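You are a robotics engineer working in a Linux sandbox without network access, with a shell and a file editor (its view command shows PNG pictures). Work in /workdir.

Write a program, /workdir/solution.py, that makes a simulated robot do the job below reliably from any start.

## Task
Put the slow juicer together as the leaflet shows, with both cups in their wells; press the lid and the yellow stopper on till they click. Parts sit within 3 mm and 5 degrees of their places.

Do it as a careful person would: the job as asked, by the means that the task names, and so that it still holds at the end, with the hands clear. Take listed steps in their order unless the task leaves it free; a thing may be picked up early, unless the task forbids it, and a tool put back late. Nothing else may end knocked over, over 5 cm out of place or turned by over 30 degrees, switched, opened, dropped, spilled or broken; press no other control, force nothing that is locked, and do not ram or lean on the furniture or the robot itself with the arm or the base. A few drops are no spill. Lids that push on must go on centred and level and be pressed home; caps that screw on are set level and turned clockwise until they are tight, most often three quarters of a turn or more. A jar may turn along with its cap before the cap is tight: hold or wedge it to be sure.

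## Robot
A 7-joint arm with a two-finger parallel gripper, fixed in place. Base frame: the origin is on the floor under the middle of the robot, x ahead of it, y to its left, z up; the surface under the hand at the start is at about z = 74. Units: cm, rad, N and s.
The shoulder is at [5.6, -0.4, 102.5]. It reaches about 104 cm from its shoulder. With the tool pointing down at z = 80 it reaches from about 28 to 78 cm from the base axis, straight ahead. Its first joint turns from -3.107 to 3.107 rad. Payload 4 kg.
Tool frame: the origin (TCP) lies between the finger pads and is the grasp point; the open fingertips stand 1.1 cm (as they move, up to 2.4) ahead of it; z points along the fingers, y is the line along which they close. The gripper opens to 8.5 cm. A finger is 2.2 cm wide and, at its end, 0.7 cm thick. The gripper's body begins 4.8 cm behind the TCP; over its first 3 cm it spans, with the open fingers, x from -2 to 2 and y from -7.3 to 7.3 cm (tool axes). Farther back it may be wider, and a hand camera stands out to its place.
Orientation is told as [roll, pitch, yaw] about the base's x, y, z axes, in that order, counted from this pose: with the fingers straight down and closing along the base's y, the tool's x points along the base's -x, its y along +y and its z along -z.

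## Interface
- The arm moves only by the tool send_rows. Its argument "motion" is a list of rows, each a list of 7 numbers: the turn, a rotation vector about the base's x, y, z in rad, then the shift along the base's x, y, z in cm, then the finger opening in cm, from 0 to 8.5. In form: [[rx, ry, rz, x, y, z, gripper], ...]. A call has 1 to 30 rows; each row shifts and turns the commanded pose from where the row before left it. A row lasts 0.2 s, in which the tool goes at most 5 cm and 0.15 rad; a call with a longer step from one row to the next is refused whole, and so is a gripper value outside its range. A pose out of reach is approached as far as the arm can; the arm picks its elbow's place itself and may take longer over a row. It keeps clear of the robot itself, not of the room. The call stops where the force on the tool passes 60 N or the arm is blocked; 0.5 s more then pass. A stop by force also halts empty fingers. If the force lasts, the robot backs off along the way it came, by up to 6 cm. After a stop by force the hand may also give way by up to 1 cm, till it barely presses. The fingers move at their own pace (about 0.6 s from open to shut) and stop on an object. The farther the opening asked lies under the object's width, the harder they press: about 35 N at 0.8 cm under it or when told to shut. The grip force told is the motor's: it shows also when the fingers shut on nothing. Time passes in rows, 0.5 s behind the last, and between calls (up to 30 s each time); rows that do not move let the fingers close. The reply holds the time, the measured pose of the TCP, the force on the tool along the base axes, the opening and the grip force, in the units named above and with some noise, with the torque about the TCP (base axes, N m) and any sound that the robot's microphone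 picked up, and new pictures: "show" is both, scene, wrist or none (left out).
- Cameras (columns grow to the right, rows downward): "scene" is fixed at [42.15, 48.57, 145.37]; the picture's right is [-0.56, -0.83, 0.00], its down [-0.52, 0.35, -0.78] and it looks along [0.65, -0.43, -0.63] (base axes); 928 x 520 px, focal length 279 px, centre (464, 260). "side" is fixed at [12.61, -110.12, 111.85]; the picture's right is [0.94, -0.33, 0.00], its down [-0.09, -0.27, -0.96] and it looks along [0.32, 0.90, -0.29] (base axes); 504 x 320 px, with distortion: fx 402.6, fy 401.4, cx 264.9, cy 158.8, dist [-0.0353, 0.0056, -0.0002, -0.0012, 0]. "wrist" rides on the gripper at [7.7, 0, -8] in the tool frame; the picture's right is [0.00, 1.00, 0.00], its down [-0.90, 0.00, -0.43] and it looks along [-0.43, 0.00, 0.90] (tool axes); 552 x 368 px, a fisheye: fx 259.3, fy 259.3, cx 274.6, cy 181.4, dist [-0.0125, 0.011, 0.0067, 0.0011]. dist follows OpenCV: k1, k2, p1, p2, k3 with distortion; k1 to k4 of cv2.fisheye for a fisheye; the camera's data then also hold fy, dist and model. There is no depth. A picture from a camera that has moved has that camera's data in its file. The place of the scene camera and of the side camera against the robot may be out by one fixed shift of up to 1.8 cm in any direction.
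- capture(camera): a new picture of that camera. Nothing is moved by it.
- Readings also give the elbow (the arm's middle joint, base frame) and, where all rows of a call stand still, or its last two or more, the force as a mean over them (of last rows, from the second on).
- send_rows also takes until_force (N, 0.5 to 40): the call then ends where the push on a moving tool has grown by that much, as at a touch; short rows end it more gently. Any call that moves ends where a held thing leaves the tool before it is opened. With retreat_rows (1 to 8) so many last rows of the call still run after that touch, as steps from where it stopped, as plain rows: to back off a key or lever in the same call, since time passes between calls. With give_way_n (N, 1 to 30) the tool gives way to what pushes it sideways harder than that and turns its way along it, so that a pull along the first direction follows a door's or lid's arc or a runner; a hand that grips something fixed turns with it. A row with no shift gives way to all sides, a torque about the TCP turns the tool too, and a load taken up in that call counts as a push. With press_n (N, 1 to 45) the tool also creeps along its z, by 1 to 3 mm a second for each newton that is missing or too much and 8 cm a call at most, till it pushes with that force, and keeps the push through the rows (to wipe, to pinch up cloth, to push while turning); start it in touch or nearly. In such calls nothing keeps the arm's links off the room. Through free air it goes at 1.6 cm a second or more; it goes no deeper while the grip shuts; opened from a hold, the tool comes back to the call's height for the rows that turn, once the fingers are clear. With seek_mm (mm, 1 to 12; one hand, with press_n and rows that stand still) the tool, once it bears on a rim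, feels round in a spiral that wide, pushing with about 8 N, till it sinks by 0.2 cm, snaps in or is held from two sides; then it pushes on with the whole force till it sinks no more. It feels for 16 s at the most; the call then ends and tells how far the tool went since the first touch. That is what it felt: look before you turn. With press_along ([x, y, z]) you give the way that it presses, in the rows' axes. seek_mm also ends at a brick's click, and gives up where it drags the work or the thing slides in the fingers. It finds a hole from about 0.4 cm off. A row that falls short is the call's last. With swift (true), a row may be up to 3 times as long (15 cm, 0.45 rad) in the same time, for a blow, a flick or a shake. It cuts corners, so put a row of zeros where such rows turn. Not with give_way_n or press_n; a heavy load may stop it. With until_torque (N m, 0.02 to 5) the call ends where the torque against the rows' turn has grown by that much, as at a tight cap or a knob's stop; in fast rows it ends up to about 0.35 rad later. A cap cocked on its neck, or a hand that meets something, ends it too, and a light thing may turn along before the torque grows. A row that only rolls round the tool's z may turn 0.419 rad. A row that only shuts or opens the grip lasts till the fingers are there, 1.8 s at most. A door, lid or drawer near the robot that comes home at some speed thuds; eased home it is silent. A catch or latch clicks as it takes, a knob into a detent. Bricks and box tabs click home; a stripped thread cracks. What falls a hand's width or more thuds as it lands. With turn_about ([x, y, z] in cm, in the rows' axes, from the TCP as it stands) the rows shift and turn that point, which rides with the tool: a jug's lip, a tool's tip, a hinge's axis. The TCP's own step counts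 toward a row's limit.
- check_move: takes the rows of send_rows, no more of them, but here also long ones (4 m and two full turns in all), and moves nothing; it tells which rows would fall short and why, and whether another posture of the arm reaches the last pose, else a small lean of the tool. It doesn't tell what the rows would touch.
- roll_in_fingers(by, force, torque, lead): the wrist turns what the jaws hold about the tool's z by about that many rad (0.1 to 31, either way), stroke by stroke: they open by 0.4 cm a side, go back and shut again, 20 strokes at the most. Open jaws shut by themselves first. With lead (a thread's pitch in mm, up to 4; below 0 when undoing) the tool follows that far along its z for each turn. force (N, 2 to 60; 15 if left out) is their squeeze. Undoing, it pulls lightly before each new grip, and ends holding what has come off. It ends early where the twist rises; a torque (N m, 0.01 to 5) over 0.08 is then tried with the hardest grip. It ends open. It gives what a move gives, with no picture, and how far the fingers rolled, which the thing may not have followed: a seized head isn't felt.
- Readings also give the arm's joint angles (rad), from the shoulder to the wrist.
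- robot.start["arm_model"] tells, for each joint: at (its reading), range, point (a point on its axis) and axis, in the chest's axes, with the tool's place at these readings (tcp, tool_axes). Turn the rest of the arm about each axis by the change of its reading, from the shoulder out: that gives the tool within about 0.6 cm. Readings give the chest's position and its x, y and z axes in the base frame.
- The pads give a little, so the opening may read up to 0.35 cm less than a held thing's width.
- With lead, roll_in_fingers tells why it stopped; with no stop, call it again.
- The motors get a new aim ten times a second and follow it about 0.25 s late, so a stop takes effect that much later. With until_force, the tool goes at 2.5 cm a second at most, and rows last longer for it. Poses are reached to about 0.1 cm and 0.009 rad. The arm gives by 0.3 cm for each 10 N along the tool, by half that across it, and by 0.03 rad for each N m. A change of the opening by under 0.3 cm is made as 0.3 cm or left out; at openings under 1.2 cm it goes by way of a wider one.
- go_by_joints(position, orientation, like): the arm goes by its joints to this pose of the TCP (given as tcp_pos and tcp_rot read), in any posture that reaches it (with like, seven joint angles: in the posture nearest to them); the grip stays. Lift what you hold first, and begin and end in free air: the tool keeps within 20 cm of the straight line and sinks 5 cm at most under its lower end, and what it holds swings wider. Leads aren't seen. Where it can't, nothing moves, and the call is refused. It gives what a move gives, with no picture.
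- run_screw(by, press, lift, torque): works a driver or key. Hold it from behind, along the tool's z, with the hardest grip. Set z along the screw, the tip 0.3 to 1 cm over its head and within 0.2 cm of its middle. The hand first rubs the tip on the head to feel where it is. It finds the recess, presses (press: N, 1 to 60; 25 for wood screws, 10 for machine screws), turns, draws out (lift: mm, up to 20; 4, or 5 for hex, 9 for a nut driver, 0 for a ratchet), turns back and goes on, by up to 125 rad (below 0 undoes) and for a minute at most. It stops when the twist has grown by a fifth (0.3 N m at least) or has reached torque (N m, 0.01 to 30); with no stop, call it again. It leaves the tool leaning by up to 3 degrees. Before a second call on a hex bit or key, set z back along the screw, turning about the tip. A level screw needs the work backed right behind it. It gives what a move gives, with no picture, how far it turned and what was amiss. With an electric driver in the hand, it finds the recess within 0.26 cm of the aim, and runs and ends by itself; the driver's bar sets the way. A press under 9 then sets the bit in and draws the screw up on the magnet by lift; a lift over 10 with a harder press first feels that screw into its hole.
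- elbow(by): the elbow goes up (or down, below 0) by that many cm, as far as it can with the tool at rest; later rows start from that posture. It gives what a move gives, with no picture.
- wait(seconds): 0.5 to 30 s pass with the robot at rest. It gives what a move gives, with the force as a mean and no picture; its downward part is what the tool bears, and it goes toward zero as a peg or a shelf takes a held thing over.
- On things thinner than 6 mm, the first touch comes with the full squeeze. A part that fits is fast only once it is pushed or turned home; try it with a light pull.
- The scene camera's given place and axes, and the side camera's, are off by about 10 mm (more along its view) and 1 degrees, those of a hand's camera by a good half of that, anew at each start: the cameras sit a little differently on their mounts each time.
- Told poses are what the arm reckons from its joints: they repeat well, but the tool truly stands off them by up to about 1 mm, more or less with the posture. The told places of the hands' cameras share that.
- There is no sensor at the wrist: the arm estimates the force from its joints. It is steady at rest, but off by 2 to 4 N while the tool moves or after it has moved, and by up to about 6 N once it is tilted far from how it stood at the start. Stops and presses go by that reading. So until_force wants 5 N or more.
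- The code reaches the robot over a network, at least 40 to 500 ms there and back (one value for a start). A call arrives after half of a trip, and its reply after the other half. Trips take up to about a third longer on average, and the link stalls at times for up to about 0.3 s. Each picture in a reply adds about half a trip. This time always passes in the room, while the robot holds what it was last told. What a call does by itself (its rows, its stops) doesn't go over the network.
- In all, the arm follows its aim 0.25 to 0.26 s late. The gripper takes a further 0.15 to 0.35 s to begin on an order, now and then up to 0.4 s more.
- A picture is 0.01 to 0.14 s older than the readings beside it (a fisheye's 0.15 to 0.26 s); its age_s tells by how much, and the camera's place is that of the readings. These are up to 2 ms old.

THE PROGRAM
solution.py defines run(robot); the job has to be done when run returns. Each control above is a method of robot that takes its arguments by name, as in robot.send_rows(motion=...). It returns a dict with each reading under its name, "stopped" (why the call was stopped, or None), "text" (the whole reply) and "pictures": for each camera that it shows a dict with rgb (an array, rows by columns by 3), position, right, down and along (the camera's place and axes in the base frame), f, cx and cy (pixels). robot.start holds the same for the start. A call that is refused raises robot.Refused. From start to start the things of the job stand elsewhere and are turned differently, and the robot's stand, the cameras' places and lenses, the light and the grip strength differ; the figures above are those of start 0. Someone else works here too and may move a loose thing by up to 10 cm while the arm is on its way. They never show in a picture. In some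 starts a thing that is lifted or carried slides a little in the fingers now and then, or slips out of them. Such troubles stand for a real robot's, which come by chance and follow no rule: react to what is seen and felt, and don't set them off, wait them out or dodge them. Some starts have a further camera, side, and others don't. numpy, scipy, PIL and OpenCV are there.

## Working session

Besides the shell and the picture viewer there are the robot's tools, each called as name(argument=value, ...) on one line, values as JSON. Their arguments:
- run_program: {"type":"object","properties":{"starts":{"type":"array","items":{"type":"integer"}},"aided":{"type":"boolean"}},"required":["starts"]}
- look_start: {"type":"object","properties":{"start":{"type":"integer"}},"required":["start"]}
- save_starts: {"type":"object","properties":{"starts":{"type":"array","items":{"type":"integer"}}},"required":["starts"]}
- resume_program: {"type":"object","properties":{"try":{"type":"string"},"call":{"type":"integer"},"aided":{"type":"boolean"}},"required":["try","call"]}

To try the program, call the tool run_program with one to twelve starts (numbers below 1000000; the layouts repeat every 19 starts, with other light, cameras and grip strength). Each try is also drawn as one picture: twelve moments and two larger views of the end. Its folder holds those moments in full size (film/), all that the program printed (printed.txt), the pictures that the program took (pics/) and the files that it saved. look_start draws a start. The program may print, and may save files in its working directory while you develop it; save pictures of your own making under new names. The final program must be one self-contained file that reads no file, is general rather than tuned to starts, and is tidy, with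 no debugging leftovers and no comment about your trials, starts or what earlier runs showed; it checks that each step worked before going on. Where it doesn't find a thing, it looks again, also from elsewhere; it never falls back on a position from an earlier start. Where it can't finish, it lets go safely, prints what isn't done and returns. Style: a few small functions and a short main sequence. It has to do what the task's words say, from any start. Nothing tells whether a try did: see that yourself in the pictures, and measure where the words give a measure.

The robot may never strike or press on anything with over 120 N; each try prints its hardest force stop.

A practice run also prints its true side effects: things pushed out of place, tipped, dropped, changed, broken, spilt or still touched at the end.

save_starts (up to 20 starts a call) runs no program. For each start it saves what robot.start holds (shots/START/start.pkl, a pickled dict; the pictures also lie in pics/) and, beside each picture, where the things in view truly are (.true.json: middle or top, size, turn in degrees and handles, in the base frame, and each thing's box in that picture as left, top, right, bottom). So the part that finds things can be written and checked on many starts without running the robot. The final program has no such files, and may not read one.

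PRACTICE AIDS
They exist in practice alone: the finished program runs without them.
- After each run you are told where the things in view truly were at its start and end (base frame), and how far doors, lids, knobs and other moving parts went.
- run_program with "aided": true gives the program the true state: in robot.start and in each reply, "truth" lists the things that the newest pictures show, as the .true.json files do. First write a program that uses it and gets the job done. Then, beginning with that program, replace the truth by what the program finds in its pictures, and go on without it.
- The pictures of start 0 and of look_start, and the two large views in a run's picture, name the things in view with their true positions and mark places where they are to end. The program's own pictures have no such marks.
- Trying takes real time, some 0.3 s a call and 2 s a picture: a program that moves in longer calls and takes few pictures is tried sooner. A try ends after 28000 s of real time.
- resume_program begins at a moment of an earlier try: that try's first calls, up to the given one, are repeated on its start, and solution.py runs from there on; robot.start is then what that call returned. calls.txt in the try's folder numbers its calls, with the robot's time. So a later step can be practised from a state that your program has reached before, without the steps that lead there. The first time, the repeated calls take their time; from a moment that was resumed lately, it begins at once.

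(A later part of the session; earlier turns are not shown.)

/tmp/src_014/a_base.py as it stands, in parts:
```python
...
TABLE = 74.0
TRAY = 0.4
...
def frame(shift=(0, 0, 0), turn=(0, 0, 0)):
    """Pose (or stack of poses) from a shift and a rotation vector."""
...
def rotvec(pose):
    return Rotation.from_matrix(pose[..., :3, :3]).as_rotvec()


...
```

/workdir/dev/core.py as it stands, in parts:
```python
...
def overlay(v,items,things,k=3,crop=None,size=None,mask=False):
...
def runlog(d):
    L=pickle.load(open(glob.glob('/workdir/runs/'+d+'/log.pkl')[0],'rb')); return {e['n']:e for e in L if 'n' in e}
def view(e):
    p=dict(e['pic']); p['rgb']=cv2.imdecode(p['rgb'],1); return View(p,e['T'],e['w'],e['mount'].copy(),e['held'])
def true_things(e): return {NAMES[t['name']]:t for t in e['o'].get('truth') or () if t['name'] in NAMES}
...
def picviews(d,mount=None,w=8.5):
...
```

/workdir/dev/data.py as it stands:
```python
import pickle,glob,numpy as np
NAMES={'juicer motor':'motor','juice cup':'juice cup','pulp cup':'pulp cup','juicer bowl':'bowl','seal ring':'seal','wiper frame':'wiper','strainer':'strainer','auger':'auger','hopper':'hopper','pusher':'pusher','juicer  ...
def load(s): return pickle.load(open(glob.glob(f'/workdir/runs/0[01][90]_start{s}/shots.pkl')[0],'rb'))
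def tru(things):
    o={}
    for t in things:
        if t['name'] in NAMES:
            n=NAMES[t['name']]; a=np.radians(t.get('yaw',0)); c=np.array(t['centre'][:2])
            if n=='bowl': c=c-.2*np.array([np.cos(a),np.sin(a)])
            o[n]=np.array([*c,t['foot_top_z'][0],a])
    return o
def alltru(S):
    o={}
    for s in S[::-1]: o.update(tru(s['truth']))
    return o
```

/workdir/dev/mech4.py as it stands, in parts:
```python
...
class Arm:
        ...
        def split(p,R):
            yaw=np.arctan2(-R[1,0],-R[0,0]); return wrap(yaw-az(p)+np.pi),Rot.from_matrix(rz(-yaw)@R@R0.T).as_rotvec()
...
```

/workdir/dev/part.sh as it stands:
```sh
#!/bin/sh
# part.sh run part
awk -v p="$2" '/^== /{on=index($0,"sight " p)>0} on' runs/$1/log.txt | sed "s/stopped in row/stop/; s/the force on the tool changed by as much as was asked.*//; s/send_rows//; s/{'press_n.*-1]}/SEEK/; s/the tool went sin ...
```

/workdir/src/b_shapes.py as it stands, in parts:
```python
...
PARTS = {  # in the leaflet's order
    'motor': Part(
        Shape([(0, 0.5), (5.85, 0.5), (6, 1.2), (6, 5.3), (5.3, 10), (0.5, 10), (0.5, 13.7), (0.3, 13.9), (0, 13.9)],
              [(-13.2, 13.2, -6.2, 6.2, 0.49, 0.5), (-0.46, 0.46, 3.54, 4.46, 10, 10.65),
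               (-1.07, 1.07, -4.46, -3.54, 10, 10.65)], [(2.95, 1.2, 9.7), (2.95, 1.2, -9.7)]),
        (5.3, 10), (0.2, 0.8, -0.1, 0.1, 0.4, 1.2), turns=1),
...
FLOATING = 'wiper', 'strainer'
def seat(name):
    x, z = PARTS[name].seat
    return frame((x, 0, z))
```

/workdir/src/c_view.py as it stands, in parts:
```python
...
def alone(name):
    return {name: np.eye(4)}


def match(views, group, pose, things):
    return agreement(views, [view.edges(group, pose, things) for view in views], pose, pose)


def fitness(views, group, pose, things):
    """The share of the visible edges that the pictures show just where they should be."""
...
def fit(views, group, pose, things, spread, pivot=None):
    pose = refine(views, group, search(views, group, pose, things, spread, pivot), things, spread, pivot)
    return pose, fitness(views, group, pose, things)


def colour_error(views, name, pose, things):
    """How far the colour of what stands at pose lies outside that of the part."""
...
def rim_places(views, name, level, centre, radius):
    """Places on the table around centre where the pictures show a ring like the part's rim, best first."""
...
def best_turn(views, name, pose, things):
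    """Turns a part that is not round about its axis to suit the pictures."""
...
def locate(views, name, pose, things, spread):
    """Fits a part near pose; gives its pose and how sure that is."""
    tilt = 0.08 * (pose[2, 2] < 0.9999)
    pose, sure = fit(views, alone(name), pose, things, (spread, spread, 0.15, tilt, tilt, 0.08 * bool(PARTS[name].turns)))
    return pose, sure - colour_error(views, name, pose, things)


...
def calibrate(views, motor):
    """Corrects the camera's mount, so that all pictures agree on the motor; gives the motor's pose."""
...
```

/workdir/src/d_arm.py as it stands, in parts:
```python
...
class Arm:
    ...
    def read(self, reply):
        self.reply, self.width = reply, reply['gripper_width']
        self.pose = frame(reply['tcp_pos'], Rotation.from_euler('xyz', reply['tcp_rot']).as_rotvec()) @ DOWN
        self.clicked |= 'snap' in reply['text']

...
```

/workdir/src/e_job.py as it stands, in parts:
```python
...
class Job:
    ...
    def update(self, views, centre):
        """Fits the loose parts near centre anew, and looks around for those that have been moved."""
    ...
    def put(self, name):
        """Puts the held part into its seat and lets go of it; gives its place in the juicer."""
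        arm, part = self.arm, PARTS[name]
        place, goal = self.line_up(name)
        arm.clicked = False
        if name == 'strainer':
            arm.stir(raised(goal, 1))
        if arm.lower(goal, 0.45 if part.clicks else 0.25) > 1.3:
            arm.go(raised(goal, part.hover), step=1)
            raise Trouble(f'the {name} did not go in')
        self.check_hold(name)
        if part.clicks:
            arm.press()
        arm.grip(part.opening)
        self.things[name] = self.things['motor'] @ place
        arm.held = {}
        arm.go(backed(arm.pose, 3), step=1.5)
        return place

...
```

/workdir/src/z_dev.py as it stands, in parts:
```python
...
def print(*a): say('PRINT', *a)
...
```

```bash
cd /workdir && cat > /tmp/t1.py <<'EOF'
exec(open('/workdir/dev/core.py').read())
ns,get=picviews('017_start74')
true=frame((56.6,29.4,74),(0,0,np.radians(-92)))
for k in range(4):
    views=[get(n) for n in ns[1+5*k:6+5*k]]
    pl=rim_places(views,'motor',TABLE+TRAY/2,(45,0),70)
    d=norm(pl[:,:2]-true[:2,3],axis=1); print(len(pl),d.argmin(),d.min())
    poses=list(frame(pl[:40]))
    sc=[(colour_error(views,'motor',p,{}),match(views,alone('motor'),p,{})) for p in poses]
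    o=np.argsort([a-b for a,b in sc])
    for i in o[:4]:
        p,s=locate(views,'motor',best_turn(views,'motor',poses[i],{}),{},.3)
        print('  ',i,poses[i][:2,3],np.array(sc[i]),p[:3,3],rotvec(p),round(s,3),colour_error(views,'motor',p,{}))
    print('true',fitness(views,alone('motor'),true,{}),[round(fit([v],alone('motor'),true,{},(1,1,.7,0,0,.03))[1],2) for v in views])
ims=[overlay(v,{'motor':true},{},k=2) for v in views[1:5]]
cv2.imwrite('/tmp/a.png',cv2.resize(np.vstack([np.hstack(ims[:2]),np.hstack(ims[2:])]),None,fx=.7,fy=.7,interpolation=cv2.INTER_AREA)[...,::-1])
EOF
OMP_NUM_THREADS=1 python /tmp/t1.py
```

```text
155 1 1.1800820156243959
   8 [56.61 28.21] [0.  0.1] [56.6  29.01 73.7 ] [-0.   -0.   -1.61] 0.216 0.0
   1 [55.66 30.11] [0.   0.09] [56.4  29.94 73.48] [-0.   -0.   -1.58] 0.195 0.0
   26 [ -6.5  -61.93] [ 0.24 -0.  ] [ -6.19 -62.15  74.19] [0.   0.   2.39] -0.189 0.3038343027234078
   22 [ -3.65 -65.73] [0.33 0.03] [ -3.47 -65.5   74.16] [0.   0.   1.58] -0.398 0.4708032131195068
true 0.17941134799408032 [np.float64(0.4), np.float64(0.48), np.float64(0.51), np.float64(0.46), np.float64(0.55)]
153 0 1.575313755161479
   8 [56.64 27.78] [0.   0.08] [56.5  28.62 74.03] [-0.  -0.  -1.6] 0.169 0.0
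   0 [55.21 30.15] [0.   0.07] [55.83 30.08 73.83] [0.   0.   1.61] 0.151 0.0
   9 [-10.76 -58.13] [0.22 0.03] [-11.1  -57.87  74.15] [ 0.    0.   -0.78] -0.023 0.18619114458560945
   16 [13.45 33.47] [0.28 0.01] [13.01 33.31 74.27] [0.   0.   1.38] -0.233 0.28090571165084843
true 0.1720820058734063 [np.float64(0.4), np.float64(0.48), np.float64(0.5), np.float64(0.46), np.float64(0.54)]
152 5 1.1541799362314584
   5 [56.63 28.25] [0.   0.09] [56.6  29.04 73.73] [-0.   -0.   -1.61] 0.209 0.0
   1 [55.69 30.14] [0.   0.09] [56.43 29.73 73.66] [0.   0.   1.56] 0.19 0.0
   30 [-12.66 -55.76] [0.28 0.05] [-12.63 -55.72  74.24] [ 0.    0.   -0.81] -0.083 0.20265642106533052
   27 [ -6.49 -61.93] [0.24 0.  ] [ -6.35 -62.11  74.32] [0.   0.   2.34] -0.196 0.33119991123676296
true 0.1729952589543709 [np.float64(0.4), np.float64(0.47), np.float64(0.5), np.float64(0.45), np.float64(0.56)]
159 7 1.1582203071964432
   7 [56.63 28.24] [0.   0.09] [56.59 29.01 73.72] [-0.   -0.   -1.61] 0.209 0.0
   1 [55.68 30.14] [0.   0.08] [56.59 30.02 73.6 ] [-0.  -0.  -1.6] 0.193 0.0
   35 [ -3.64 -65.73] [0.28 0.03] [ -3.28 -65.64  74.24] [ 0.   0.  -0.8] -0.094 0.21323308646678926
   27 [ -4.12 -63.83] [0.27 0.02] [ -4.21 -63.79  74.31] [0.   0.   2.29] -0.257 0.3671204254031182
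true 0.17699793511552747 [np.float64(0.39), np.float64(0.47), np.float64(0.51), np.float64(0.45), np.float64(0.55)]
```

View /tmp/a.png

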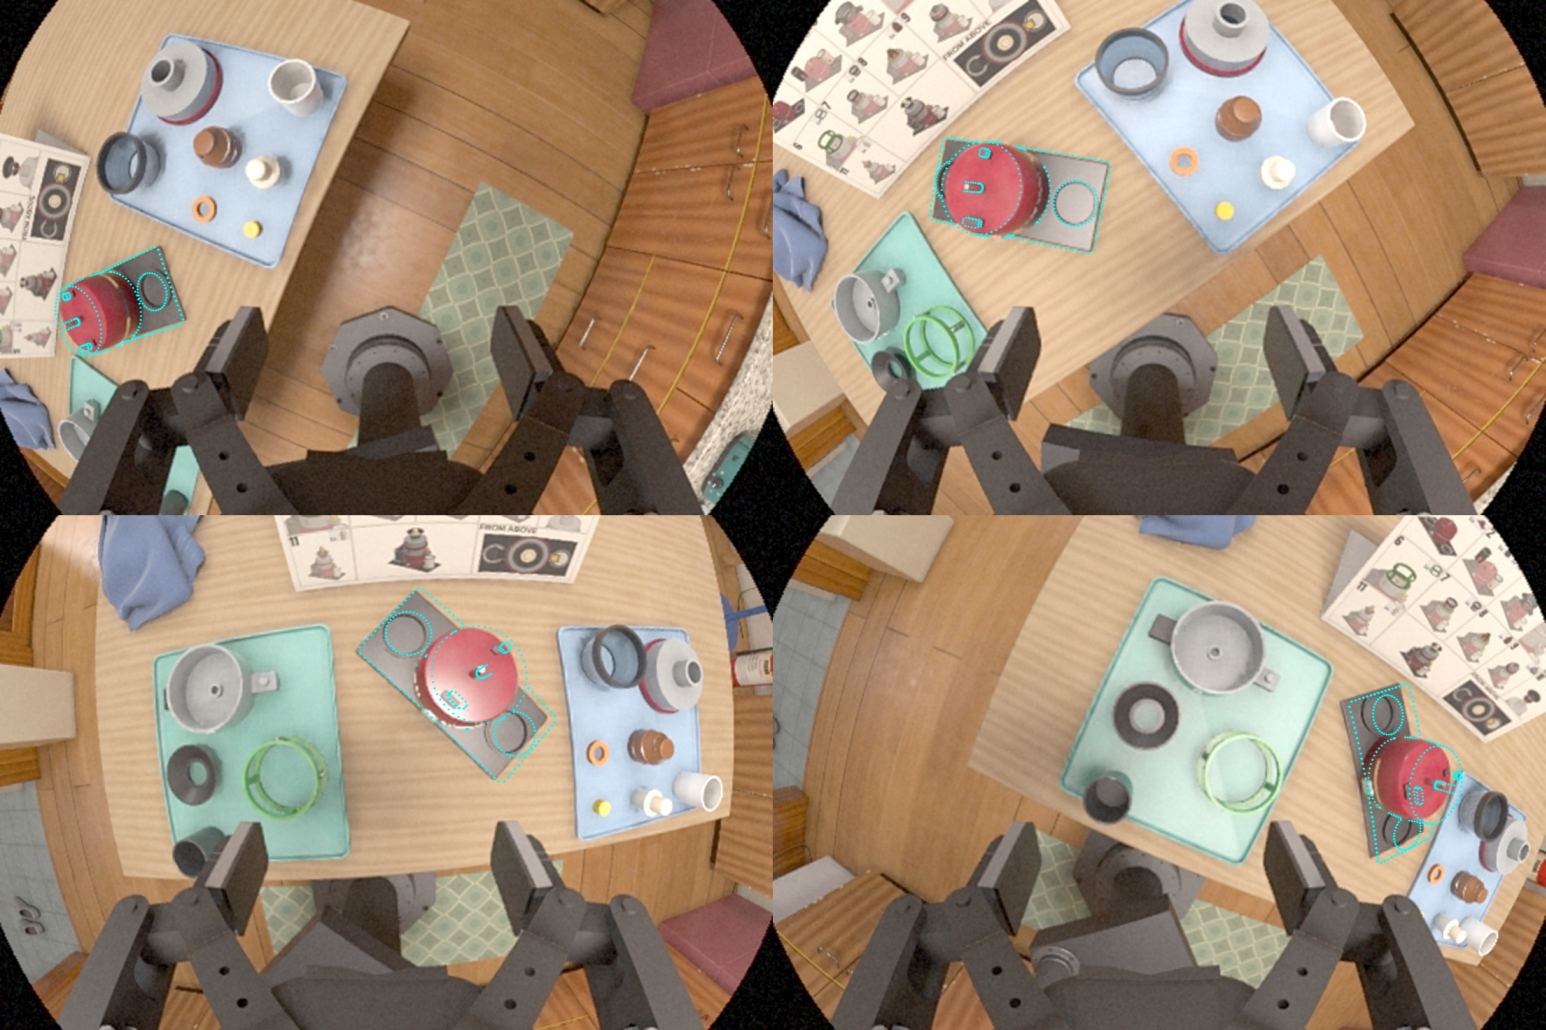

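```bash
cd /workdir && cat > /tmp/t1.py <<'EOF'
exec(open('/workdir/dev/core.py').read())
ns,get=picviews('017_start74')
true=frame((56.6,29.4,74),(0,0,np.radians(-92)))
views=[get(n) for n in ns[16:26]]
m=calibrate(views,frame((56.59,29.01,73.72),(0,0,-1.61)))
print(m[:3,3],rotvec(m),views[0].mount[:3,3],np.degrees(rotvec(views[0].mount)))
print([round(fitness([v],alone('motor'),m,{}),2) for v in views])
import pickle
M=[]
for f in sorted(glob.glob('/workdir/runs/01[2-6]_*/log.txt')):
    for l in open(f):
        if l.startswith('bearings'): print(f.split('/')[3],l.strip())
EOF
OMP_NUM_THREADS=1 python /tmp/t1.py; df -h /workdir | tail -1
```

```text
[56.5  29.34 73.99] [-0.   -0.   -1.61] [ 0.18  0.37 -1.65] [-0.12  0.36  0.19]
[np.float64(0.38), np.float64(0.45), np.float64(0.48), np.float64(0.44), np.float64(0.54), np.float64(0.6), np.float64(0.56), np.float64(0.65), np.float64(0.59), np.float64(0.57)]
013_start21 bearings [ 1.1   0.44  0.03 -0.    0.   -0.01] missing  err [-0.02 -0.06  0.03] tilt 0/0
013_start24 bearings [-0.17 -0.34  0.34 -0.01 -0.    0.01] missing  err [0.06 0.12 0.17] tilt 0/0
014_start38 bearings [ 0.19  0.15  2.07  0.   -0.    0.  ] missing  err [-0.08 -0.06  0.22] tilt 0/0
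014_start39 bearings [ 0.34 -0.15 -1.11  0.    0.   -0.01] missing  err [0.01 0.05 0.05] tilt 0/0
014_start40 bearings [ 0.11  0.29 -0.44 -0.   -0.    0.  ] missing  err [-0.02  0.06  0.07] tilt 0/0
014_start42 bearings [ 0.03 -0.11 -0.02  0.    0.   -0.01] missing  err [-0.01 -0.09  0.11] tilt 0/0
014_start43 bearings [-0.31  0.46  0.4  -0.01  0.01 -0.  ] missing  err [-0.02  0.06  0.01] tilt 0/0
014_start44 bearings [ 0.25  0.2  -0.41 -0.01  0.01 -0.  ] missing  err [ 0.14 -0.11  0.1 ] tilt 0/0
014_start45 bearings [ 0.05 -0.41 -0.06 -0.    0.01 -0.  ] missing  err [ 0.02 -0.01  0.09] tilt 0/0
015_start46 bearings [-0.09 -0.57  1.48 -0.   -0.    0.  ] missing  err [ 0.02 -0.05  0.03] tilt 0/0
015_start47 bearings [-0.71 -0.06  0.08 -0.01  0.   -0.01] missing  err [-0.15 -0.06  0.12] tilt 0/0
015_start48 bearings [ 0.6   0.09  0.29  0.   -0.    0.01] missing  err [0.03 0.06 0.03] tilt 0/0
015_start49 bearings [-0.42 -0.48 -0.36 -0.    0.01  0.  ] missing  err [0.01 0.05 0.05] tilt 0/0
015_start50 bearings [ 0.18 -0.06 -0.91 -0.   -0.   -0.01] missing  err [-0.09  0.01  0.02] tilt 0/0
015_start51 bearings [-0.12  0.26  0.37  0.01  0.   -0.  ] missing  err [0.15 0.05 0.08] tilt 0/0
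015_start52 bearings [-0.11 -0.07  0.45 -0.    0.   -0.01] missing  err [-0.03 -0.14  0.2 ] tilt 0/0
015_start53 bearings [-0.16 -0.24  0.09 -0.01 -0.    0.  ] missing  err [-0.01  0.02  0.  ] tilt 0/0
015_start54 bearings [ 0.33 -0.04  0.14 -0.01  0.01 -0.01] missing  err [0.01 0.05 0.05] tilt 0/0
015_start55 bearings [ 0.76 -0.    0.17 -0.01  0.   -0.  ] missing  err [-0.03  0.09  0.04] tilt 0/0
016_start56 bearings [-0.51 -0.7   0.2  -0.    0.01 -0.01] missing  err [-0.02 -0.05  0.13] tilt 0/0
016_start57 bearings [-0.35 -0.63 -0.72 -0.01 -0.    0.01] missing  err [ 0.13 -0.03  0.07] tilt 0/0
016_start58 bearings [-0.56  0.18 -0.52 -0.01  0.01  0.  ] missing  err [0.02 0.02 0.07] tilt 0/0
016_start59 bearings [-0.3  -0.16 -0.39  0.    0.    0.  ] missing  err [-0.04  0.04  0.03] tilt 0/0
016_start60 bearings [ 0.36  0.27 -0.38 -0.01 -0.01  0.  ] missing  err [ 0.05 -0.08  0.06] tilt 0/0
016_start61 bearings [-0.32 -0.43  0.83 -0.    0.   -0.  ] missing  err [-0.07 -0.02  0.1 ] tilt 0/0
016_start62 bearings [ 0.06  0.49  0.3  -0.    0.01 -0.  ] missing  err [0.07 0.02 0.13] tilt 0/0
016_start63 bearings [ 0.35  0.88  0.24  0.01 -0.   -0.  ] missing  err [-0.06  0.12 -0.02] tilt 0/0
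016_start64 bearings [-0.02 -0.33  0.46 -0.    0.   -0.01] missing  err [ 0.04 -0.02  0.08] tilt 0/0
016_start65 bearings [ 0.2  -0.66  0.54 -0.01  0.    0.01] missing  err [0.05 0.1  0.1 ] tilt 0/0
016_start66 bearings [ 0.71  0.67  0.03 -0.   -0.01  0.  ] missing  err [-0.04 -0.08  0.07] tilt 0/0
016_start67 bearings [-0.12  0.02 -0.1   0.    0.   -0.  ] missing  err [-0.08 -0.01  0.26] tilt 0/0
/dev/vda        252G  4.4G   77G   6% /
```

```bash
cd /workdir && python dev/stats.py 015 016; cat > /tmp/t2.py <<'EOF'
exec(open('/workdir/dev/core.py').read())
for d in sorted(glob.glob('/workdir/runs/01[56]_*')):
    L=runlog(d.split('/')[-1]); 
    last={}; hist={'wiper':[], 'strainer':[]}
    for n,e in L.items():
        if e['call']!='capture': continue
        t=true_things(e); last.update(t)
        for k in hist:
            if k in t and 'bowl' in e['built'] and 'motor' in last:
                o=np.round(np.subtract(t[k]['centre'],last['motor']['centre']),2)
                if np.hypot(*o[:2])<1 and o[2]<7.9 and (not hist[k] or abs(o-hist[k][-1][1]).max()>.01): hist[k].append((n,o))
    print(d[-11:],{k:[(n,*o[:2].tolist()) for n,o in v] for k,v in hist.items()})
print(last['strainer'])
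EOF
OMP_NUM_THREADS=1 python /tmp/t2.py
```

```text
pulp cup  seeks 0 sight z -0.07 hand z 0.01 xy 0.10 left [-0.07  0.03  0.11  0.12] seat xy [0.06 0.12] z [-0.13 -0.04  0.01] tilt 0.01 true xy [0.06 0.16]
juice cup seeks 4 sight z -0.01 hand z 0.11 xy 0.13 left [-0.02  0.09  0.36  0.47] seat xy [0.06 0.12] z [-0.07  0.01  0.12] tilt 0.01 true xy [0.07 0.15]
bowl      seeks 7 sight z -0.08 hand z -0.14 xy 0.10 left [-0.28 -0.14 -0.05  0.55] seat xy [0.08 0.15] z [-0.19 -0.08  0.65] tilt 0.04 true xy [0.09 0.21]
stopper   seeks 2 sight z -0.05 hand z 0.00 xy 0.14 left [-0.18  0.17  0.31  0.33] seat xy [0.11 0.21] z [-0.01  0.14  0.29] tilt 0.07 true xy [0.1 0.2]
seal      seeks 12 sight z -0.01 hand z -0.30 xy 0.15 left [-0.39 -0.18 -0.08 -0.03] seat xy [0.07 0.12] z [-0.06  0.05  0.12] tilt 0.03 true xy [0.1  0.22]
wiper     seeks 0 sight z -0.07 hand z -0.05 xy 0.09 left [-0.14 -0.04  0.01  0.04] seat xy [0.06 0.2 ] z [-0.18 -0.06  0.01] tilt 0.00 true xy [0.1  0.36]
strainer  seeks 1 sight z -0.07 hand z -0.18 xy 0.12 left [-0.27 -0.16  0.08  0.24] seat xy [0.09 0.42] z [-0.21 -0.08  0.12] tilt 0.09 true xy [0.14 0.61]
auger     seeks 2 sight z 0.01 hand z -0.10 xy 0.15 left [-0.33 -0.07  0.09  0.21] seat xy [0.11 0.49] z [-0.26  0.15  0.28] tilt 0.10 true xy [0.1  0.14]
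lid       seeks 0 sight z -0.07 hand z -0.03 xy 0.09 left [-0.07  0.08  0.16  0.19] seat xy [0.06 0.13] z [-0.21 -0.07 -0.01] tilt 0.01 true xy [0.05 0.14]
hopper    seeks 0 sight z -0.11 hand z -0.06 xy 0.13 left [-0.18 -0.09 -0.02  0.  ] seat xy [0.05 0.1 ] z [-0.11 -0.04  0.05] tilt 0.01 true xy [0.1 0.2]
pusher    seeks 0 sight z -0.06 hand z 0.02 xy 0.08 left [-0.2  -0.01  0.14  0.17] seat xy [0.04 0.11] z [-0.06  0.03  0.13] tilt 0.01 true xy [0.1  0.22]
015_start46 {'wiper': [(181, 0.0, -0.1), (252, 0.0, 0.0), (282, 0.1, 0.0)], 'strainer': [(206, 0.1, 0.0), (273, 0.1, 0.1)]}
015_start47 {'wiper': [(169, 0.1, -0.2), (262, 0.0, -0.2)], 'strainer': [(194, 0.0, -0.1)]}
015_start48 {'wiper': [(154, 0.0, 0.0), (177, -0.1, -0.3), (193, 0.0, -0.3), (204, 0.0, -0.2), (216, 0.2, -0.1)], 'strainer': [(181, 0.0, -0.3), (227, 0.1, -0.1)]}
015_start49 {'wiper': [(170, 0.0, 0.1)], 'strainer': [(193, 0.1, 0.1), (197, 0.0, 0.2)]}
015_start50 {'wiper': [(160, 0.0, 0.2), (164, -0.2, 0.3)], 'strainer': [(187, -0.1, 0.3), (237, -0.1, 0.4)]}
015_start51 {'wiper': [(175, 0.0, -0.1), (179, 0.1, 0.0), (212, 0.2, 0.2), (288, 0.2, 0.1)], 'strainer': [(223, 0.2, 0.2), (288, 0.2, 0.1)]}
015_start52 {'wiper': [(171, 0.0, 0.1)], 'strainer': [(196, 0.0, 0.2)]}
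015_start53 {'wiper': [(169, 0.1, 0.0), (190, 0.2, 0.0), (206, 0.2, -0.1)], 'strainer': [(237, 0.2, -0.1), (287, 0.2, 0.0)]}
015_start54 {'wiper': [(157, 0.1, 0.1), (263, 0.0, 0.1), (272, 0.0, 0.0)], 'strainer': [(184, 0.0, 0.1), (272, -0.1, 0.1)]}
015_start55 {'wiper': [(160, -0.1, 0.1), (164, -0.1, 0.0), (236, 0.0, 0.1)], 'strainer': [(185, -0.1, 0.1), (203, -0.1, 0.0), (236, 0.0, 0.1)]}
016_start56 {'wiper': [(160, 0.0, 0.0)], 'strainer': [(189, 0.0, 0.0)]}
016_start57 {'wiper': [(169, 0.2, 0.0), (173, 0.1, 0.0), (194, 0.2, 0.0), (247, 0.3, 0.0)], 'strainer': [(198, 0.2, 0.0)]}
016_start58 {'wiper': [(160, 0.0, 0.1), (164, 0.1, 0.0), (185, 0.2, 0.0), (231, 0.1, 0.0)], 'strainer': [(189, 0.1, 0.0)]}
016_start59 {'wiper': [(163, 0.0, 0.0), (167, -0.1, 0.3), (188, 0.0, 0.1), (235, 0.1, 0.0)], 'strainer': [(192, 0.1, 0.0), (235, 0.1, -0.1)]}
016_start60 {'wiper': [(197, -0.1, 0.1), (223, -0.1, -0.1), (270, 0.0, -0.1)], 'strainer': [(227, 0.0, -0.1), (278, 0.1, -0.1)]}
016_start61 {'wiper': [(158, 0.0, -0.1), (184, -0.1, -0.1), (239, -0.1, 0.0)], 'strainer': [(184, -0.1, -0.2), (188, -0.1, -0.1)]}
016_start62 {'wiper': [(191, 0.0, -0.1)], 'strainer': [(222, 0.1, -0.1)]}
016_start63 {'wiper': [(164, 0.1, 0.0), (193, 0.1, 0.2), (250, 0.0, 0.2)], 'strainer': [(197, 0.0, 0.1)]}
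016_start64 {'wiper': [(165, -0.1, 0.0), (191, 0.0, 0.1)], 'strainer': [(195, 0.0, 0.1)]}
016_start65 {'wiper': [(167, 0.0, -0.1), (195, -0.1, 0.1), (251, -0.1, 0.0)], 'strainer': [(199, -0.1, 0.0)]}
016_start66 {'wiper': [(162, 0.0, -0.1), (188, 0.0, 0.0)], 'strainer': [(192, 0.0, 0.0)]}
016_start67 {'wiper': [(162, -0.1, 0.1), (187, 0.0, 0.0), (231, 0.0, 0.1)], 'strainer': [(191, 0.0, 0.0), (231, 0.0, 0.1)]}
{'name': 'strainer', 'centre': [40.4, 28.7, 88.7], 'size': [9.1, 9.1, 6.9], 'yaw': 138.0, 'tilt': 0, 'foot_top_z': [85.3, 92.2]}
```

```bash
cd /workdir && for s in 57 59 61 63; do echo "#### $s"; dev/part.sh 016_start$s wiper; dev/part.sh 016_start$s strainer; done; echo; dev/part.sh 015_start50 strainer
```

```text
#### 57
== #155 sight wiper err [ 0.11  0.01 -0.12] tilt 0/0
   #157 308s  {uf: 8} [39.63  3.99 81.64] F [-1.3 -1.8 -0.4] w 2.00
      sure wiper 0.54
picked w 0.44
  #162 in hand w 0.44 [-0.01 -0.04 -0.05  0.   -0.    0.01] err [ 0.12 -0.07 -0.03] tilt 0/0
      motor err [ 0.14 -0.04  0.01] tilt 0/0 goal [ 52.45 -19.68  92.61]
  #164 in hand w 0.44 [ 0.02 -0.01  0.05  0.    0.    0.  ] err [ 0.13 -0.01 -0.07] tilt 0/0
      motor err [ 0.15 -0.03  0.01] tilt 0/0 goal [ 52.44 -19.66  92.66]
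   #168 329s  {uf: 6} [ 52.44 -19.68  92.58] F [-1.5 -0.2  3.1] w 0.44
      lowered, left -0.08 err [ 0.02 -0.05 -0.14] tilt 0/0
  #175 seat [-0.06  0.03 -0.07] [0. 0. 0.] err [ 0.13 -0.03 -0.12] tilt 0/0 true err [-0.1  0.   0. ] tilt 0/0
== #179 sight strainer err [ 0.09 -0.04 -0.09] tilt 0/0
   #181 350s  {uf: 8} [ 53.96 -42.07  82.57] F [ 0.5 -1.8 -0.5] w 2.00
      sure strainer 0.60
picked w 0.60
  #186 in hand w 0.60 [ 0.05  0.02  0.15 -0.    0.   -0.01] err [-0.02 -0.08 -0.26] tilt 0/1
      motor err [ 0.16 -0.07  0.  ] tilt 0/0 goal [ 51.62 -19.9   93.76]
  #188 in hand w 0.60 [-0.05  0.01  0.02 -0.   -0.   -0.  ] err [-0.03 -0.08 -0.23] tilt 0/1
      motor err [ 0.1  -0.05  0.05] tilt 0/0 goal [ 51.63 -19.9   93.83]
   #190 364s  {uf: 8} [ 51.54 -19.85  94.78] F [-0.2 -0.3 -2.4] w 0.60
   #193 374s  {uf: 6} [ 51.61 -19.9   93.57] F [-0.4  0.1 -1.1] w 0.60 stop 5: 
      lowered, left -0.26 err [-0.08 -0.08 -0.29] tilt 0/0
  #200 seat [ 0.12  0.01 -0.12] [0. 0. 0.] err [ 0.08  0.01 -0.07] tilt 0/0 true err [-0.2   0.    0.05] tilt 0/0
#### 59
== #151 sight wiper err [-0.03  0.04 -0.12] tilt 0/0
   #153 327s  {uf: 8} [31.39 34.77 81.49] F [-0.3 -0.5  1.1] w 2.00
      sure wiper 0.52
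picked w 0.52
  #158 in hand w 0.52 [-0.05 -0.07 -0.02 -0.   -0.   -0.01] err [ 0.03  0.   -0.09] tilt 0/0
      motor err [ 0.   -0.06  0.01] tilt 0/0 goal [56.21 28.89 92.5 ]
  #160 in hand w 0.52 [ 0.    0.   -0.03  0.   -0.    0.  ] err [-0.06  0.01 -0.12] tilt 0/0
      motor err [-0.03 -0.05  0.1 ] tilt 0/0 goal [56.2  28.92 92.56]
   #162 346s  {uf: 6} [56.21 28.95 92.43] F [0.1 1.  4.6] w 0.52
      lowered, left -0.13 err [-0.01  0.02 -0.07] tilt 0/0
  #169 seat [ 0.14 -0.09 -0.1 ] [0. 0. 0.] err [-0.02 -0.02 -0.07] tilt 0/0 true err [ 0.1 -0.3  0. ] tilt 0/0
== #173 sight strainer err [-0.04  0.03 -0.12] tilt 0/0
   #175 368s  {uf: 8} [75.34  9.63 82.77] F [-2.  -0.9  2.5] w 2.00
      sure strainer 0.61
picked w 0.63
  #180 in hand w 0.63 [ 0.01  0.02  0.22  0.02 -0.02 -0.03] err [-0.2   0.14 -0.31] tilt 2/0
      motor err [-0.02  0.03  0.12] tilt 0/0 goal [59.41 20.6  94.19]
  #182 in hand w 0.63 [ 0.03 -0.02 -0.28 -0.02  0.02 -0.  ] err [ 0.02  0.04 -0.13] tilt 2/2
      motor err [-0.01  0.07  0.13] tilt 0/0 goal [59.42 20.62 93.92]
   #184 382s  {uf: 8} [59.36 20.63 94.89] F [-1.1 -0.8  0.5] w 0.63
   #187 391s  {uf: 6} [59.47 20.6  93.74] F [ 1.7 -2.3  2.8] w 0.63
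      lowered, left -0.18 err [-0.02  0.11 -0.14] tilt 0/0
  #194 seat [ 0.06 -0.03 -0.21] [0. 0. 0.] err [-0.09  0.03 -0.09] tilt 0/0 true err [-0.1   0.    0.05] tilt 0/0
#### 61
== #146 sight wiper err [-0.1   0.02 -0.09] tilt 0/0
   #148 313s  {uf: 8} [38.83 -5.17 81.66] F [ 0.7 -0.7  0.2] w 2.00
      sure wiper 0.56
picked w 0.53
  #153 in hand w 0.53 [-0.02  0.14 -0.04 -0.   -0.   -0.01] err [-0.09  0.02 -0.11] tilt 0/0
      motor err [-0.14 -0.02 -0.  ] tilt 0/0 goal [ 40.88 -27.61  92.57]
  #155 in hand w 0.53 [ 0.02 -0.03  0.    0.    0.    0.  ] err [-0.11 -0.   -0.04] tilt 0/0
      motor err [-0.12 -0.01  0.02] tilt 0/0 goal [ 40.87 -27.62  92.59]
   #157 333s  {uf: 6} [ 40.94 -27.64  92.55] F [0.1 0.  6.3] w 0.53
      lowered, left -0.04 err [-0.03  0.02 -0.07] tilt 0/0
  #164 seat [-0.05 -0.03 -0.05] [0. 0. 0.] err [-0.07 -0.02 -0.06] tilt 0/0 true err [0.  0.1 0. ] tilt 0/0
== #168 sight strainer err [ 0.01  0.06 -0.05] tilt 0/0
   #170 357s  {uf: 8} [ 51.18 -47.7   82.61] F [-0.1  0.8  0.9] w 2.00
      sure strainer 0.67
picked w 0.60
  #175 in hand w 0.60 [ 0.01  0.05  0.16  0.   -0.   -0.01] err [-0.06  0.1  -0.15] tilt 0/1
      motor err [-0.16  0.07  0.04] tilt 0/0 goal [ 39.53 -26.28  93.83]
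  #177 in hand w 0.60 [ 0.07  0.04 -0.03 -0.   -0.    0.01] err [-0.    0.13 -0.11] tilt 0/1
      motor err [-0.11 -0.01  0.05] tilt 0/0 goal [ 39.55 -26.28  93.81]
   #180 373s  {uf: 8} [ 39.55 -26.27  94.79] F [-0.2  0.6 -2.1] w 0.60
   #183 383s  {uf: 6} [ 39.53 -26.3   93.61] F [ 1.2 -1.6  2. ] w 0.60
      lowered, left -0.20 err [-0.04  0.15 -0.14] tilt 0/0
  #190 seat [-0.01 -0.01 -0.06] [0. 0. 0.] err [-0.04  0.02 -0.02] tilt 0/0 true err [0.1  0.1  0.05] tilt 0/0
#### 63
== #151 sight wiper err [-0.04  0.   -0.16] tilt 0/0
   #153 296s  {uf: 8} [17.91 37.57 81.54] F [0.  0.1 0.6] w 1.97
      sure wiper 0.55
picked w 0.52
  #158 in hand w 0.52 [-0.   -0.07 -0.04  0.    0.   -0.01] err [ 0.    0.09 -0.11] tilt 0/0
      motor err [-0.04  0.08 -0.09] tilt 0/0 goal [45.37 30.9  92.41]
  #160 in hand w 0.52 [-0.   -0.02  0.01  0.    0.   -0.  ] err [-0.02  0.08 -0.1 ] tilt 0/0
      motor err [-0.06  0.06 -0.09] tilt 0/0 goal [45.37 30.87 92.42]
   #163 315s  {uf: 6} [45.41 30.89 92.43] F [-0.2  0.4  1.6] w 0.52 stop 19: 
      lowered, left 0.01 err [-0.1   0.08 -0.14] tilt 0/0
  #170 seat [ 0.   -0.05  0.01] [0. 0. 0.] err [-0.05  0.08 -0.1 ] tilt 0/0 true err [-0.1  0.   0. ] tilt 0/0
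== #174 sight strainer err [-0.01  0.11 -0.19] tilt 0/0
   #176 335s  {uf: 8} [69.71 16.52 82.51] F [-0.5  1.   1.1] w 2.00
      sure strainer 0.57
picked w 0.64
  #181 in hand w 0.64 [-0.08 -0.   -0.01  0.   -0.02  0.01] err [-0.04 -0.07 -0.14] tilt 1/0
      motor err [ 0.03  0.03 -0.02] tilt 0/0 goal [45.7  30.4  93.62]
  #183 in hand w 0.64 [-0.04  0.01  0.08 -0.01  0.01  0.  ] err [-0.06 -0.12 -0.3 ] tilt 1/1
      motor err [-0.06  0.04  0.02] tilt 0/0 goal [45.67 30.46 93.74]
   #187 350s  {uf: 8} [45.59 30.44 94.65] F [-1.3  0.2 -2.4] w 0.64
   #192 361s  {uf: 6} [45.67 30.5  93.53] F [-2.3  1.5  2.6] w 0.64
      lowered, left -0.21 err [-0.02 -0.13 -0.27] tilt 0/1
  #199 seat [ 0.05  0.05 -0.07] [0. 0. 0.] err [ 0.02  0.06 -0.11] tilt 0/0 true err [ 0.   -0.1   0.05] tilt 0/0

== #170 sight strainer err [-0.06 -0.08 -0.1 ] tilt 0/0
   #172 349s  {uf: 8} [78.05 24.22 82.82] F [-1.  -1.9  1.3] w 2.00
picked w 0.64
  #176 in hand w 0.64 [-0.07 -0.03  0.07 -0.02 -0.01  0.01] err [-0.01 -0.09 -0.13] tilt 1/0
      motor err [-0.19  0.08  0.04] tilt 0/0 goal [49.91 40.56 93.99]
  #178 in hand w 0.64 [-0.01 -0.09 -0.03 -0.    0.01  0.01] err [-0.07 -0.09 -0.2 ] tilt 0/1
      motor err [-0.21  0.06  0.08] tilt 0/0 goal [49.96 40.48 94.01]
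   #182 369s  {uf: 6} [50.03 40.47 93.76] F [-0.5  1.5  0.3] w 0.64 stop 12: 
      lowered, left -0.25 err [-0.06 -0.14 -0.25] tilt 0/0
  #189 seat [ 0.08  0.01 -0.18] [0.01 0.   0.  ] err [-0.07 -0.05 -0.1 ] tilt 0/0 true err [ 0.1  -0.3   0.05] tilt 0/0
```

```bash
cd /workdir && cat > /tmp/t3.py <<'EOF'
exec(open('/workdir/dev/core.py').read())
import re
R=[]
for d in sorted(glob.glob('/workdir/runs/01[56]_*')):
    L=runlog(d.split('/')[-1]); 
    caps=[e for n,e in L.items() if e['call']=='capture']
    idx=[i for i,e in enumerate(caps) if 'wiper' in e['built'] and 'strainer' not in e['built'] and not e['held'] and 'strainer' in e['things'] and norm((e['things']['strainer']-e['things']['motor'])[:2,3])<1]
    es=[caps[i] for i in idx[-2:]]; views=[view(e) for e in es]; e=es[-1]
    tr={}
    for c in caps[:idx[-1]+1]: tr.update(true_things(c))
    T=tru(tr.values()); th=e['things']
    firm={n:p for n,p in e['built'].items() if n not in FLOATING}
    oth=lambda *ns:{n:p for n,p in th.items() if n not in ns}
    out={'firm':fit(views,firm,th['motor'],oth(*firm),(.15,.15,.05,0,0,.01))[0][:2,3]-T['motor'][:2]}
    for n in ('motor','bowl','seal','wiper','strainer'):
        out[n]=fit(views,alone(n),th[n],oth(n),(.2,.2,.2,0,0,.02))[0][:2,3]-T[n][:2]
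    rot=e['T'][:2,:2]
    print(d[-11:],{k:(rot.T@(v-out['strainer'])).round(2).tolist() for k,v in out.items() if k!='strainer'},'true',T['strainer'][:2]-T['motor'][:2],T['bowl'][:2]-T['motor'][:2])
    R.append([rot.T@(v-out['strainer']) for v in out.values()])
print(np.mean(R,0).T);print(np.std(R,0).T)
EOF
OMP_NUM_THREADS=1 python /tmp/t3.py
```

```text
015_start46 {'firm': [-0.03, 0.05], 'motor': [0.01, -0.02], 'bowl': [0.02, -0.01], 'seal': [0.02, -0.02], 'wiper': [0.07, 0.01]} true [0.1 0. ] [ 0.06 -0.17]
015_start47 {'firm': [0.01, 0.08], 'motor': [-0.0, 0.05], 'bowl': [0.02, 0.01], 'seal': [0.13, 0.01], 'wiper': [-0.01, 0.04]} true [ 0.  -0.1] [ 0.02 -0.1 ]
015_start48 {'firm': [-0.01, -0.01], 'motor': [0.01, -0.05], 'bowl': [0.01, -0.02], 'seal': [0.03, -0.0], 'wiper': [-0.01, 0.02]} true [ 0.1 -0.1] [ 0.05 -0.06]
015_start49 {'firm': [-0.07, -0.06], 'motor': [-0.14, -0.01], 'bowl': [-0.01, -0.03], 'seal': [0.06, -0.05], 'wiper': [-0.07, -0.04]} true [0.  0.2] [0.01 0.06]
015_start50 {'firm': [-0.01, -0.18], 'motor': [0.07, -0.13], 'bowl': [0.01, -0.03], 'seal': [0.07, -0.03], 'wiper': [0.02, -0.03]} true [-0.1  0.3] [-0.09  0.13]
015_start51 {'firm': [0.02, -0.06], 'motor': [0.02, -0.0], 'bowl': [0.02, 0.07], 'seal': [0.03, -0.04], 'wiper': [-0.01, -0.0]} true [0.2 0.2] [0.07 0.11]
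015_start52 {'firm': [-0.01, -0.03], 'motor': [0.01, 0.03], 'bowl': [0.04, -0.03], 'seal': [-0.05, -0.02], 'wiper': [0.0, -0.06]} true [0.  0.2] [-0.04  0.06]
015_start53 {'firm': [0.03, 0.05], 'motor': [0.05, 0.03], 'bowl': [0.05, 0.07], 'seal': [0.04, 0.07], 'wiper': [0.0, 0.04]} true [ 0.2 -0.1] [0.01 0.02]
015_start54 {'firm': [0.02, -0.03], 'motor': [-0.03, -0.0], 'bowl': [-0.08, 0.05], 'seal': [-0.01, 0.04], 'wiper': [-0.11, 0.01]} true [0.  0.1] [0.08 0.14]
015_start55 {'firm': [0.02, -0.12], 'motor': [0.02, -0.12], 'bowl': [0.02, -0.13], 'seal': [0.03, -0.02], 'wiper': [0.05, -0.09]} true [-0.1  0.1] [ 0.01 -0.  ]
016_start56 {'firm': [-0.06, 0.01], 'motor': [-0.06, -0.01], 'bowl': [-0.01, -0.01], 'seal': [0.04, 0.01], 'wiper': [0.0, -0.01]} true [0. 0.] [-0.03  0.04]
016_start57 {'firm': [0.06, 0.01], 'motor': [0.09, -0.03], 'bowl': [0.03, 0.0], 'seal': [0.04, -0.0], 'wiper': [0.05, -0.01]} true [0.2 0. ] [ 0.06 -0.04]
016_start58 {'firm': [0.02, 0.18], 'motor': [-0.02, 0.03], 'bowl': [-0.05, 0.06], 'seal': [-0.0, 0.07], 'wiper': [-0.06, -0.02]} true [0.1 0. ] [0.11 0.02]
016_start59 {'firm': [0.03, 0.02], 'motor': [0.04, 0.06], 'bowl': [0.06, -0.01], 'seal': [0.03, -0.07], 'wiper': [0.08, 0.07]} true [0.1 0. ] [-0.07  0.05]
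016_start60 {'firm': [-0.13, -0.06], 'motor': [0.06, 0.03], 'bowl': [0.06, 0.02], 'seal': [0.05, 0.01], 'wiper': [0.03, 0.02]} true [ 0.  -0.1] [-0.12 -0.02]
016_start61 {'firm': [-0.05, 0.08], 'motor': [-0.03, 0.08], 'bowl': [0.02, 0.01], 'seal': [-0.02, 0.05], 'wiper': [-0.05, -0.05]} true [-0.1 -0.1] [-0.1  -0.08]
016_start62 {'firm': [-0.05, -0.03], 'motor': [-0.0, -0.03], 'bowl': [0.02, -0.03], 'seal': [0.02, -0.06], 'wiper': [-0.03, -0.04]} true [ 0.1 -0.1] [0.01 0.04]
016_start63 {'firm': [-0.03, -0.06], 'motor': [-0.02, -0.06], 'bowl': [-0.08, 0.01], 'seal': [-0.0, -0.04], 'wiper': [-0.09, -0.01]} true [0.  0.1] [0.07 0.1 ]
016_start64 {'firm': [-0.05, -0.0], 'motor': [-0.01, -0.04], 'bowl': [0.04, -0.03], 'seal': [0.05, 0.01], 'wiper': [0.04, -0.0]} true [0.  0.1] [-0.1  -0.01]
016_start65 {'firm': [-0.05, -0.15], 'motor': [0.0, -0.01], 'bowl': [-0.0, 0.03], 'seal': [-0.06, 0.03], 'wiper': [0.01, 0.04]} true [-0.1  0. ] [-0.04  0.03]
016_start66 {'firm': [-0.07, 0.13], 'motor': [-0.03, 0.11], 'bowl': [0.03, 0.09], 'seal': [-0.01, 0.01], 'wiper': [-0.03, 0.03]} true [0. 0.] [-0.08 -0.  ]
016_start67 {'firm': [-0.03, -0.02], 'motor': [-0.03, -0.07], 'bowl': [-0.05, -0.08], 'seal': [-0.03, -0.01], 'wiper': [0.0, -0.04]} true [0. 0.] [ 0.05 -0.06]
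[[-0.02 -0.    0.01  0.02 -0.    0.  ]
 [-0.01 -0.01  0.   -0.   -0.01  0.  ]]
[[0.04 0.05 0.04 0.04 0.05 0.  ]
 [0.08 0.06 0.05 0.04 0.04 0.  ]]
```

```bash
cd /workdir && cat > /tmp/t3.py <<'EOF'
exec(open('/workdir/dev/core.py').read())
R=[]
for d in sorted(glob.glob('/workdir/runs/01[56]_*')):
    L=runlog(d.split('/')[-1]); 
    caps=[e for n,e in L.items() if e['call']=='capture']
    def meas(prev,name):
        idx=[i for i,e in enumerate(caps) if prev in e['built'] and name not in e['built'] and not e['held'] and name in e['things'] and norm((e['things'][name]-e['things']['motor'])[:2,3])<1]
        return [caps[i] for i in idx[-2:]]
    def rel(es,names,z=.2):
        views=[view(e) for e in es]; th=dict(es[-1]['things']); 
        for v in views:
            th.update(v.load); v.load={}
        oth=lambda *ns:{n:p for n,p in th.items() if n not in ns}
        lev=lambda n:frame((*th[n][:2,3],th['motor'][2,3]+PARTS[n].seat[1]),(0,0,np.arctan2(th[n][1,0],th[n][0,0])))
        f=lambda n:fit(views,alone(n),lev(n),oth(n),(.2,.2,z,0,0,.02))[0][:2,3]
        b=f('bowl'); return [es[-1]['T'][:2,:2].T@(f(n)-b)*0+(f(n)-b) for n in names]
    held=[e for e in caps if 'strainer' in e['held']][-1]
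    a=rel([held],['strainer'],0.0001); a2=rel([held],['strainer'],0.1)
    b=rel(meas('wiper','strainer'),['strainer','wiper']); c=rel(meas('strainer','auger'),['strainer','wiper'])
    print(d[-11:],'held',*a,*a2,'after',*b,'auger',*c); rot=held['T'][:2,:2].T
    R.append([rot@(a[0]-b[0]),rot@(a2[0]-b[0]),rot@(c[0]-b[0]),rot@b[0]])
print(np.mean(R,0).T);print(np.std(R,0).T)
EOF
OMP_NUM_THREADS=1 python /tmp/t3.py
```

```text
015_start46 held [-0.02  0.17] [-0.    0.12] after [0.03 0.16] [-0.    0.09] auger [-0.    0.16] [-0.02  0.07]
015_start47 held [0.07 0.02] [ 0.04 -0.01] after [-0.03  0.03] [ 0.04 -0.1 ] auger [-0.04  0.03] [ 0.05 -0.12]
015_start48 held [ 0.14 -0.11] [ 0.04 -0.03] after [ 0.05 -0.06] [ 0.16 -0.08] auger [ 0.05 -0.05] [ 0.15 -0.04]
015_start49 held [0.05 0.15] [0.02 0.13] after [0.   0.11] [-0.05  0.07] auger [-0.01  0.1 ] [-0.05  0.05]
015_start50 held [-0.04  0.16] [-0.01  0.14] after [-0.    0.15] [-0.1   0.18] auger [0.   0.17] [-0.1   0.18]
015_start51 held [0.2  0.22] [0.14 0.15] after [0.14 0.16] [0.14 0.17] auger [0.11 0.17] [0.12 0.15]
015_start52 held [ 0.12 -0.04] [0.07 0.04] after [0.01 0.11] [0.01 0.06] auger [0.02 0.05] [0.01 0.05]
015_start53 held [ 0.16 -0.13] [ 0.14 -0.11] after [ 0.12 -0.08] [ 0.16 -0.13] auger [ 0.06 -0.04] [ 0.11 -0.09]
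015_start54 held [-0.05  0.01] [-0.05  0.03] after [-0.05  0.05] [-0.02 -0.03] auger [-0.08  0.07] [-0.04  0.  ]
015_start55 held [-0.05 -0.01] [-0.05 -0.02] after [-0.04 -0.02] [-0.05 -0.02] auger [-0.03  0.01] [-0.03  0.02]
016_start56 held [ 0.06 -0.08] [ 0.05 -0.07] after [ 0.04 -0.05] [ 0.04 -0.04] auger [ 0.02 -0.05] [ 0.02 -0.04]
016_start57 held [0.13 0.06] [0.07 0.02] after [0.12 0.06] [0.17 0.05] auger [0.3  0.31] [0.37 0.3 ]
016_start58 held [0.01 0.12] [0.01 0.08] after [-0.01  0.05] [0.03 0.03] auger [-0.04  0.01] [ 0.04 -0.  ]
016_start59 held [ 0.24 -0.15] [ 0.18 -0.06] after [ 0.11 -0.08] [ 0.11 -0.02] auger [ 0.11 -0.14] [ 0.11 -0.04]
016_start60 held [ 0.09 -0.08] [ 0.06 -0.04] after [ 0.06 -0.08] [-0.01 -0.1 ] auger [ 0.04 -0.07] [ 0.   -0.13]
016_start61 held [-0.02 -0.09] [-0.01 -0.03] after [-0. -0.] [-0.01  0.07] auger [ 0.   -0.01] [0.01 0.04]
016_start62 held [ 0.01 -0.14] [ 0.03 -0.1 ] after [ 0.06 -0.14] [-0.03 -0.09] auger [ 0.06 -0.14] [-0.01 -0.12]
016_start63 held [-0.02  0.1 ] [-0.    0.06] after [-0.01  0.05] [0.01 0.1 ] auger [-0.06  0.02] [-0.03  0.08]
016_start64 held [0.13 0.17] [0.08 0.1 ] after [0.05 0.09] [0.1  0.09] auger [0.05 0.05] [0.1  0.06]
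016_start65 held [-0.02 -0.02] [-0.04  0.  ] after [-0.07  0.01] [-0.04  0.07] auger [-0.06  0.  ] [-0.06  0.07]
016_start66 held [0.01 0.11] [-0.01  0.08] after [0.09 0.1 ] [0.05 0.08] auger [0.06 0.12] [0.05 0.08]
016_start67 held [ 0.03 -0.  ] [0.   0.03] after [0.04 0.03] [0.02 0.06] auger [0.02 0.05] [0.03 0.09]
[[ 0.02  0.   -0.01  0.03]
 [ 0.01  0.01 -0.02 -0.03]]
[[0.04 0.04 0.03 0.05]
 [0.06 0.03 0.07 0.09]]
```

```bash
cd /workdir && cat > /tmp/t4.py <<'EOF'
exec(open('/workdir/dev/core.py').read())
ns,get=picviews('017_start76')
ims=[]
for n in ns[22:38]:
    v=get(n); im=cv2.resize(v.picture['rgb'],None,fx=.62,fy=.62,interpolation=cv2.INTER_AREA); cv2.putText(im,'%d z%.0f'%(n,v.tool[2,3]),(5,20),0,.6,(255,255,0),2); ims.append(im)
cv2.imwrite('/tmp/a.png',np.vstack([np.hstack(ims[i:i+4]) for i in range(0,16,4)])[...,::-1])
EOF
OMP_NUM_THREADS=1 python /tmp/t4.py; sed -n 68,110p runs/017_start76/calls.txt | tr '\n' ';'
```

```text
68 144.4 s capture;69 146.2 s send_rows;70 146.3 s capture;71 153.1 s send_rows;72 153.2 s capture;73 155.1 s send_rows;74 155.2 s capture;75 158.0 s send_rows;76 161.4 s send_rows;77 161.5 s capture;78 162.9 s send_rows;79 164.3 s send_rows;80 165.7 s send_rows;81 168.1 s send_rows;82 168.2 s capture;83 170.1 s send_rows;84 170.2 s capture;85 174.8 s send_rows;86 174.9 s capture;87 176.8 s send_rows;88 176.9 s capture;89 179.6 s send_rows;90 183.2 s send_rows;91 183.3 s capture;92 184.7 s send_rows;93 185.9 s send_rows;94 192.5 s send_rows;95 193.7 s send_rows;96 193.8 s capture;97 196.5 s send_rows;98 196.6 s capture;99 199.1 s send_rows;100 199.9 s send_rows;101 204.3 s send_rows;102 206.0 s send_rows;103 207.0 s send_rows;104 208.8 s send_rows;105 208.9 s capture;106 210.8 s send_rows;107 210.9 s capture;108 217.0 s send_rows;109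 217.1 s capture;110 219.0 s send_rows;
```

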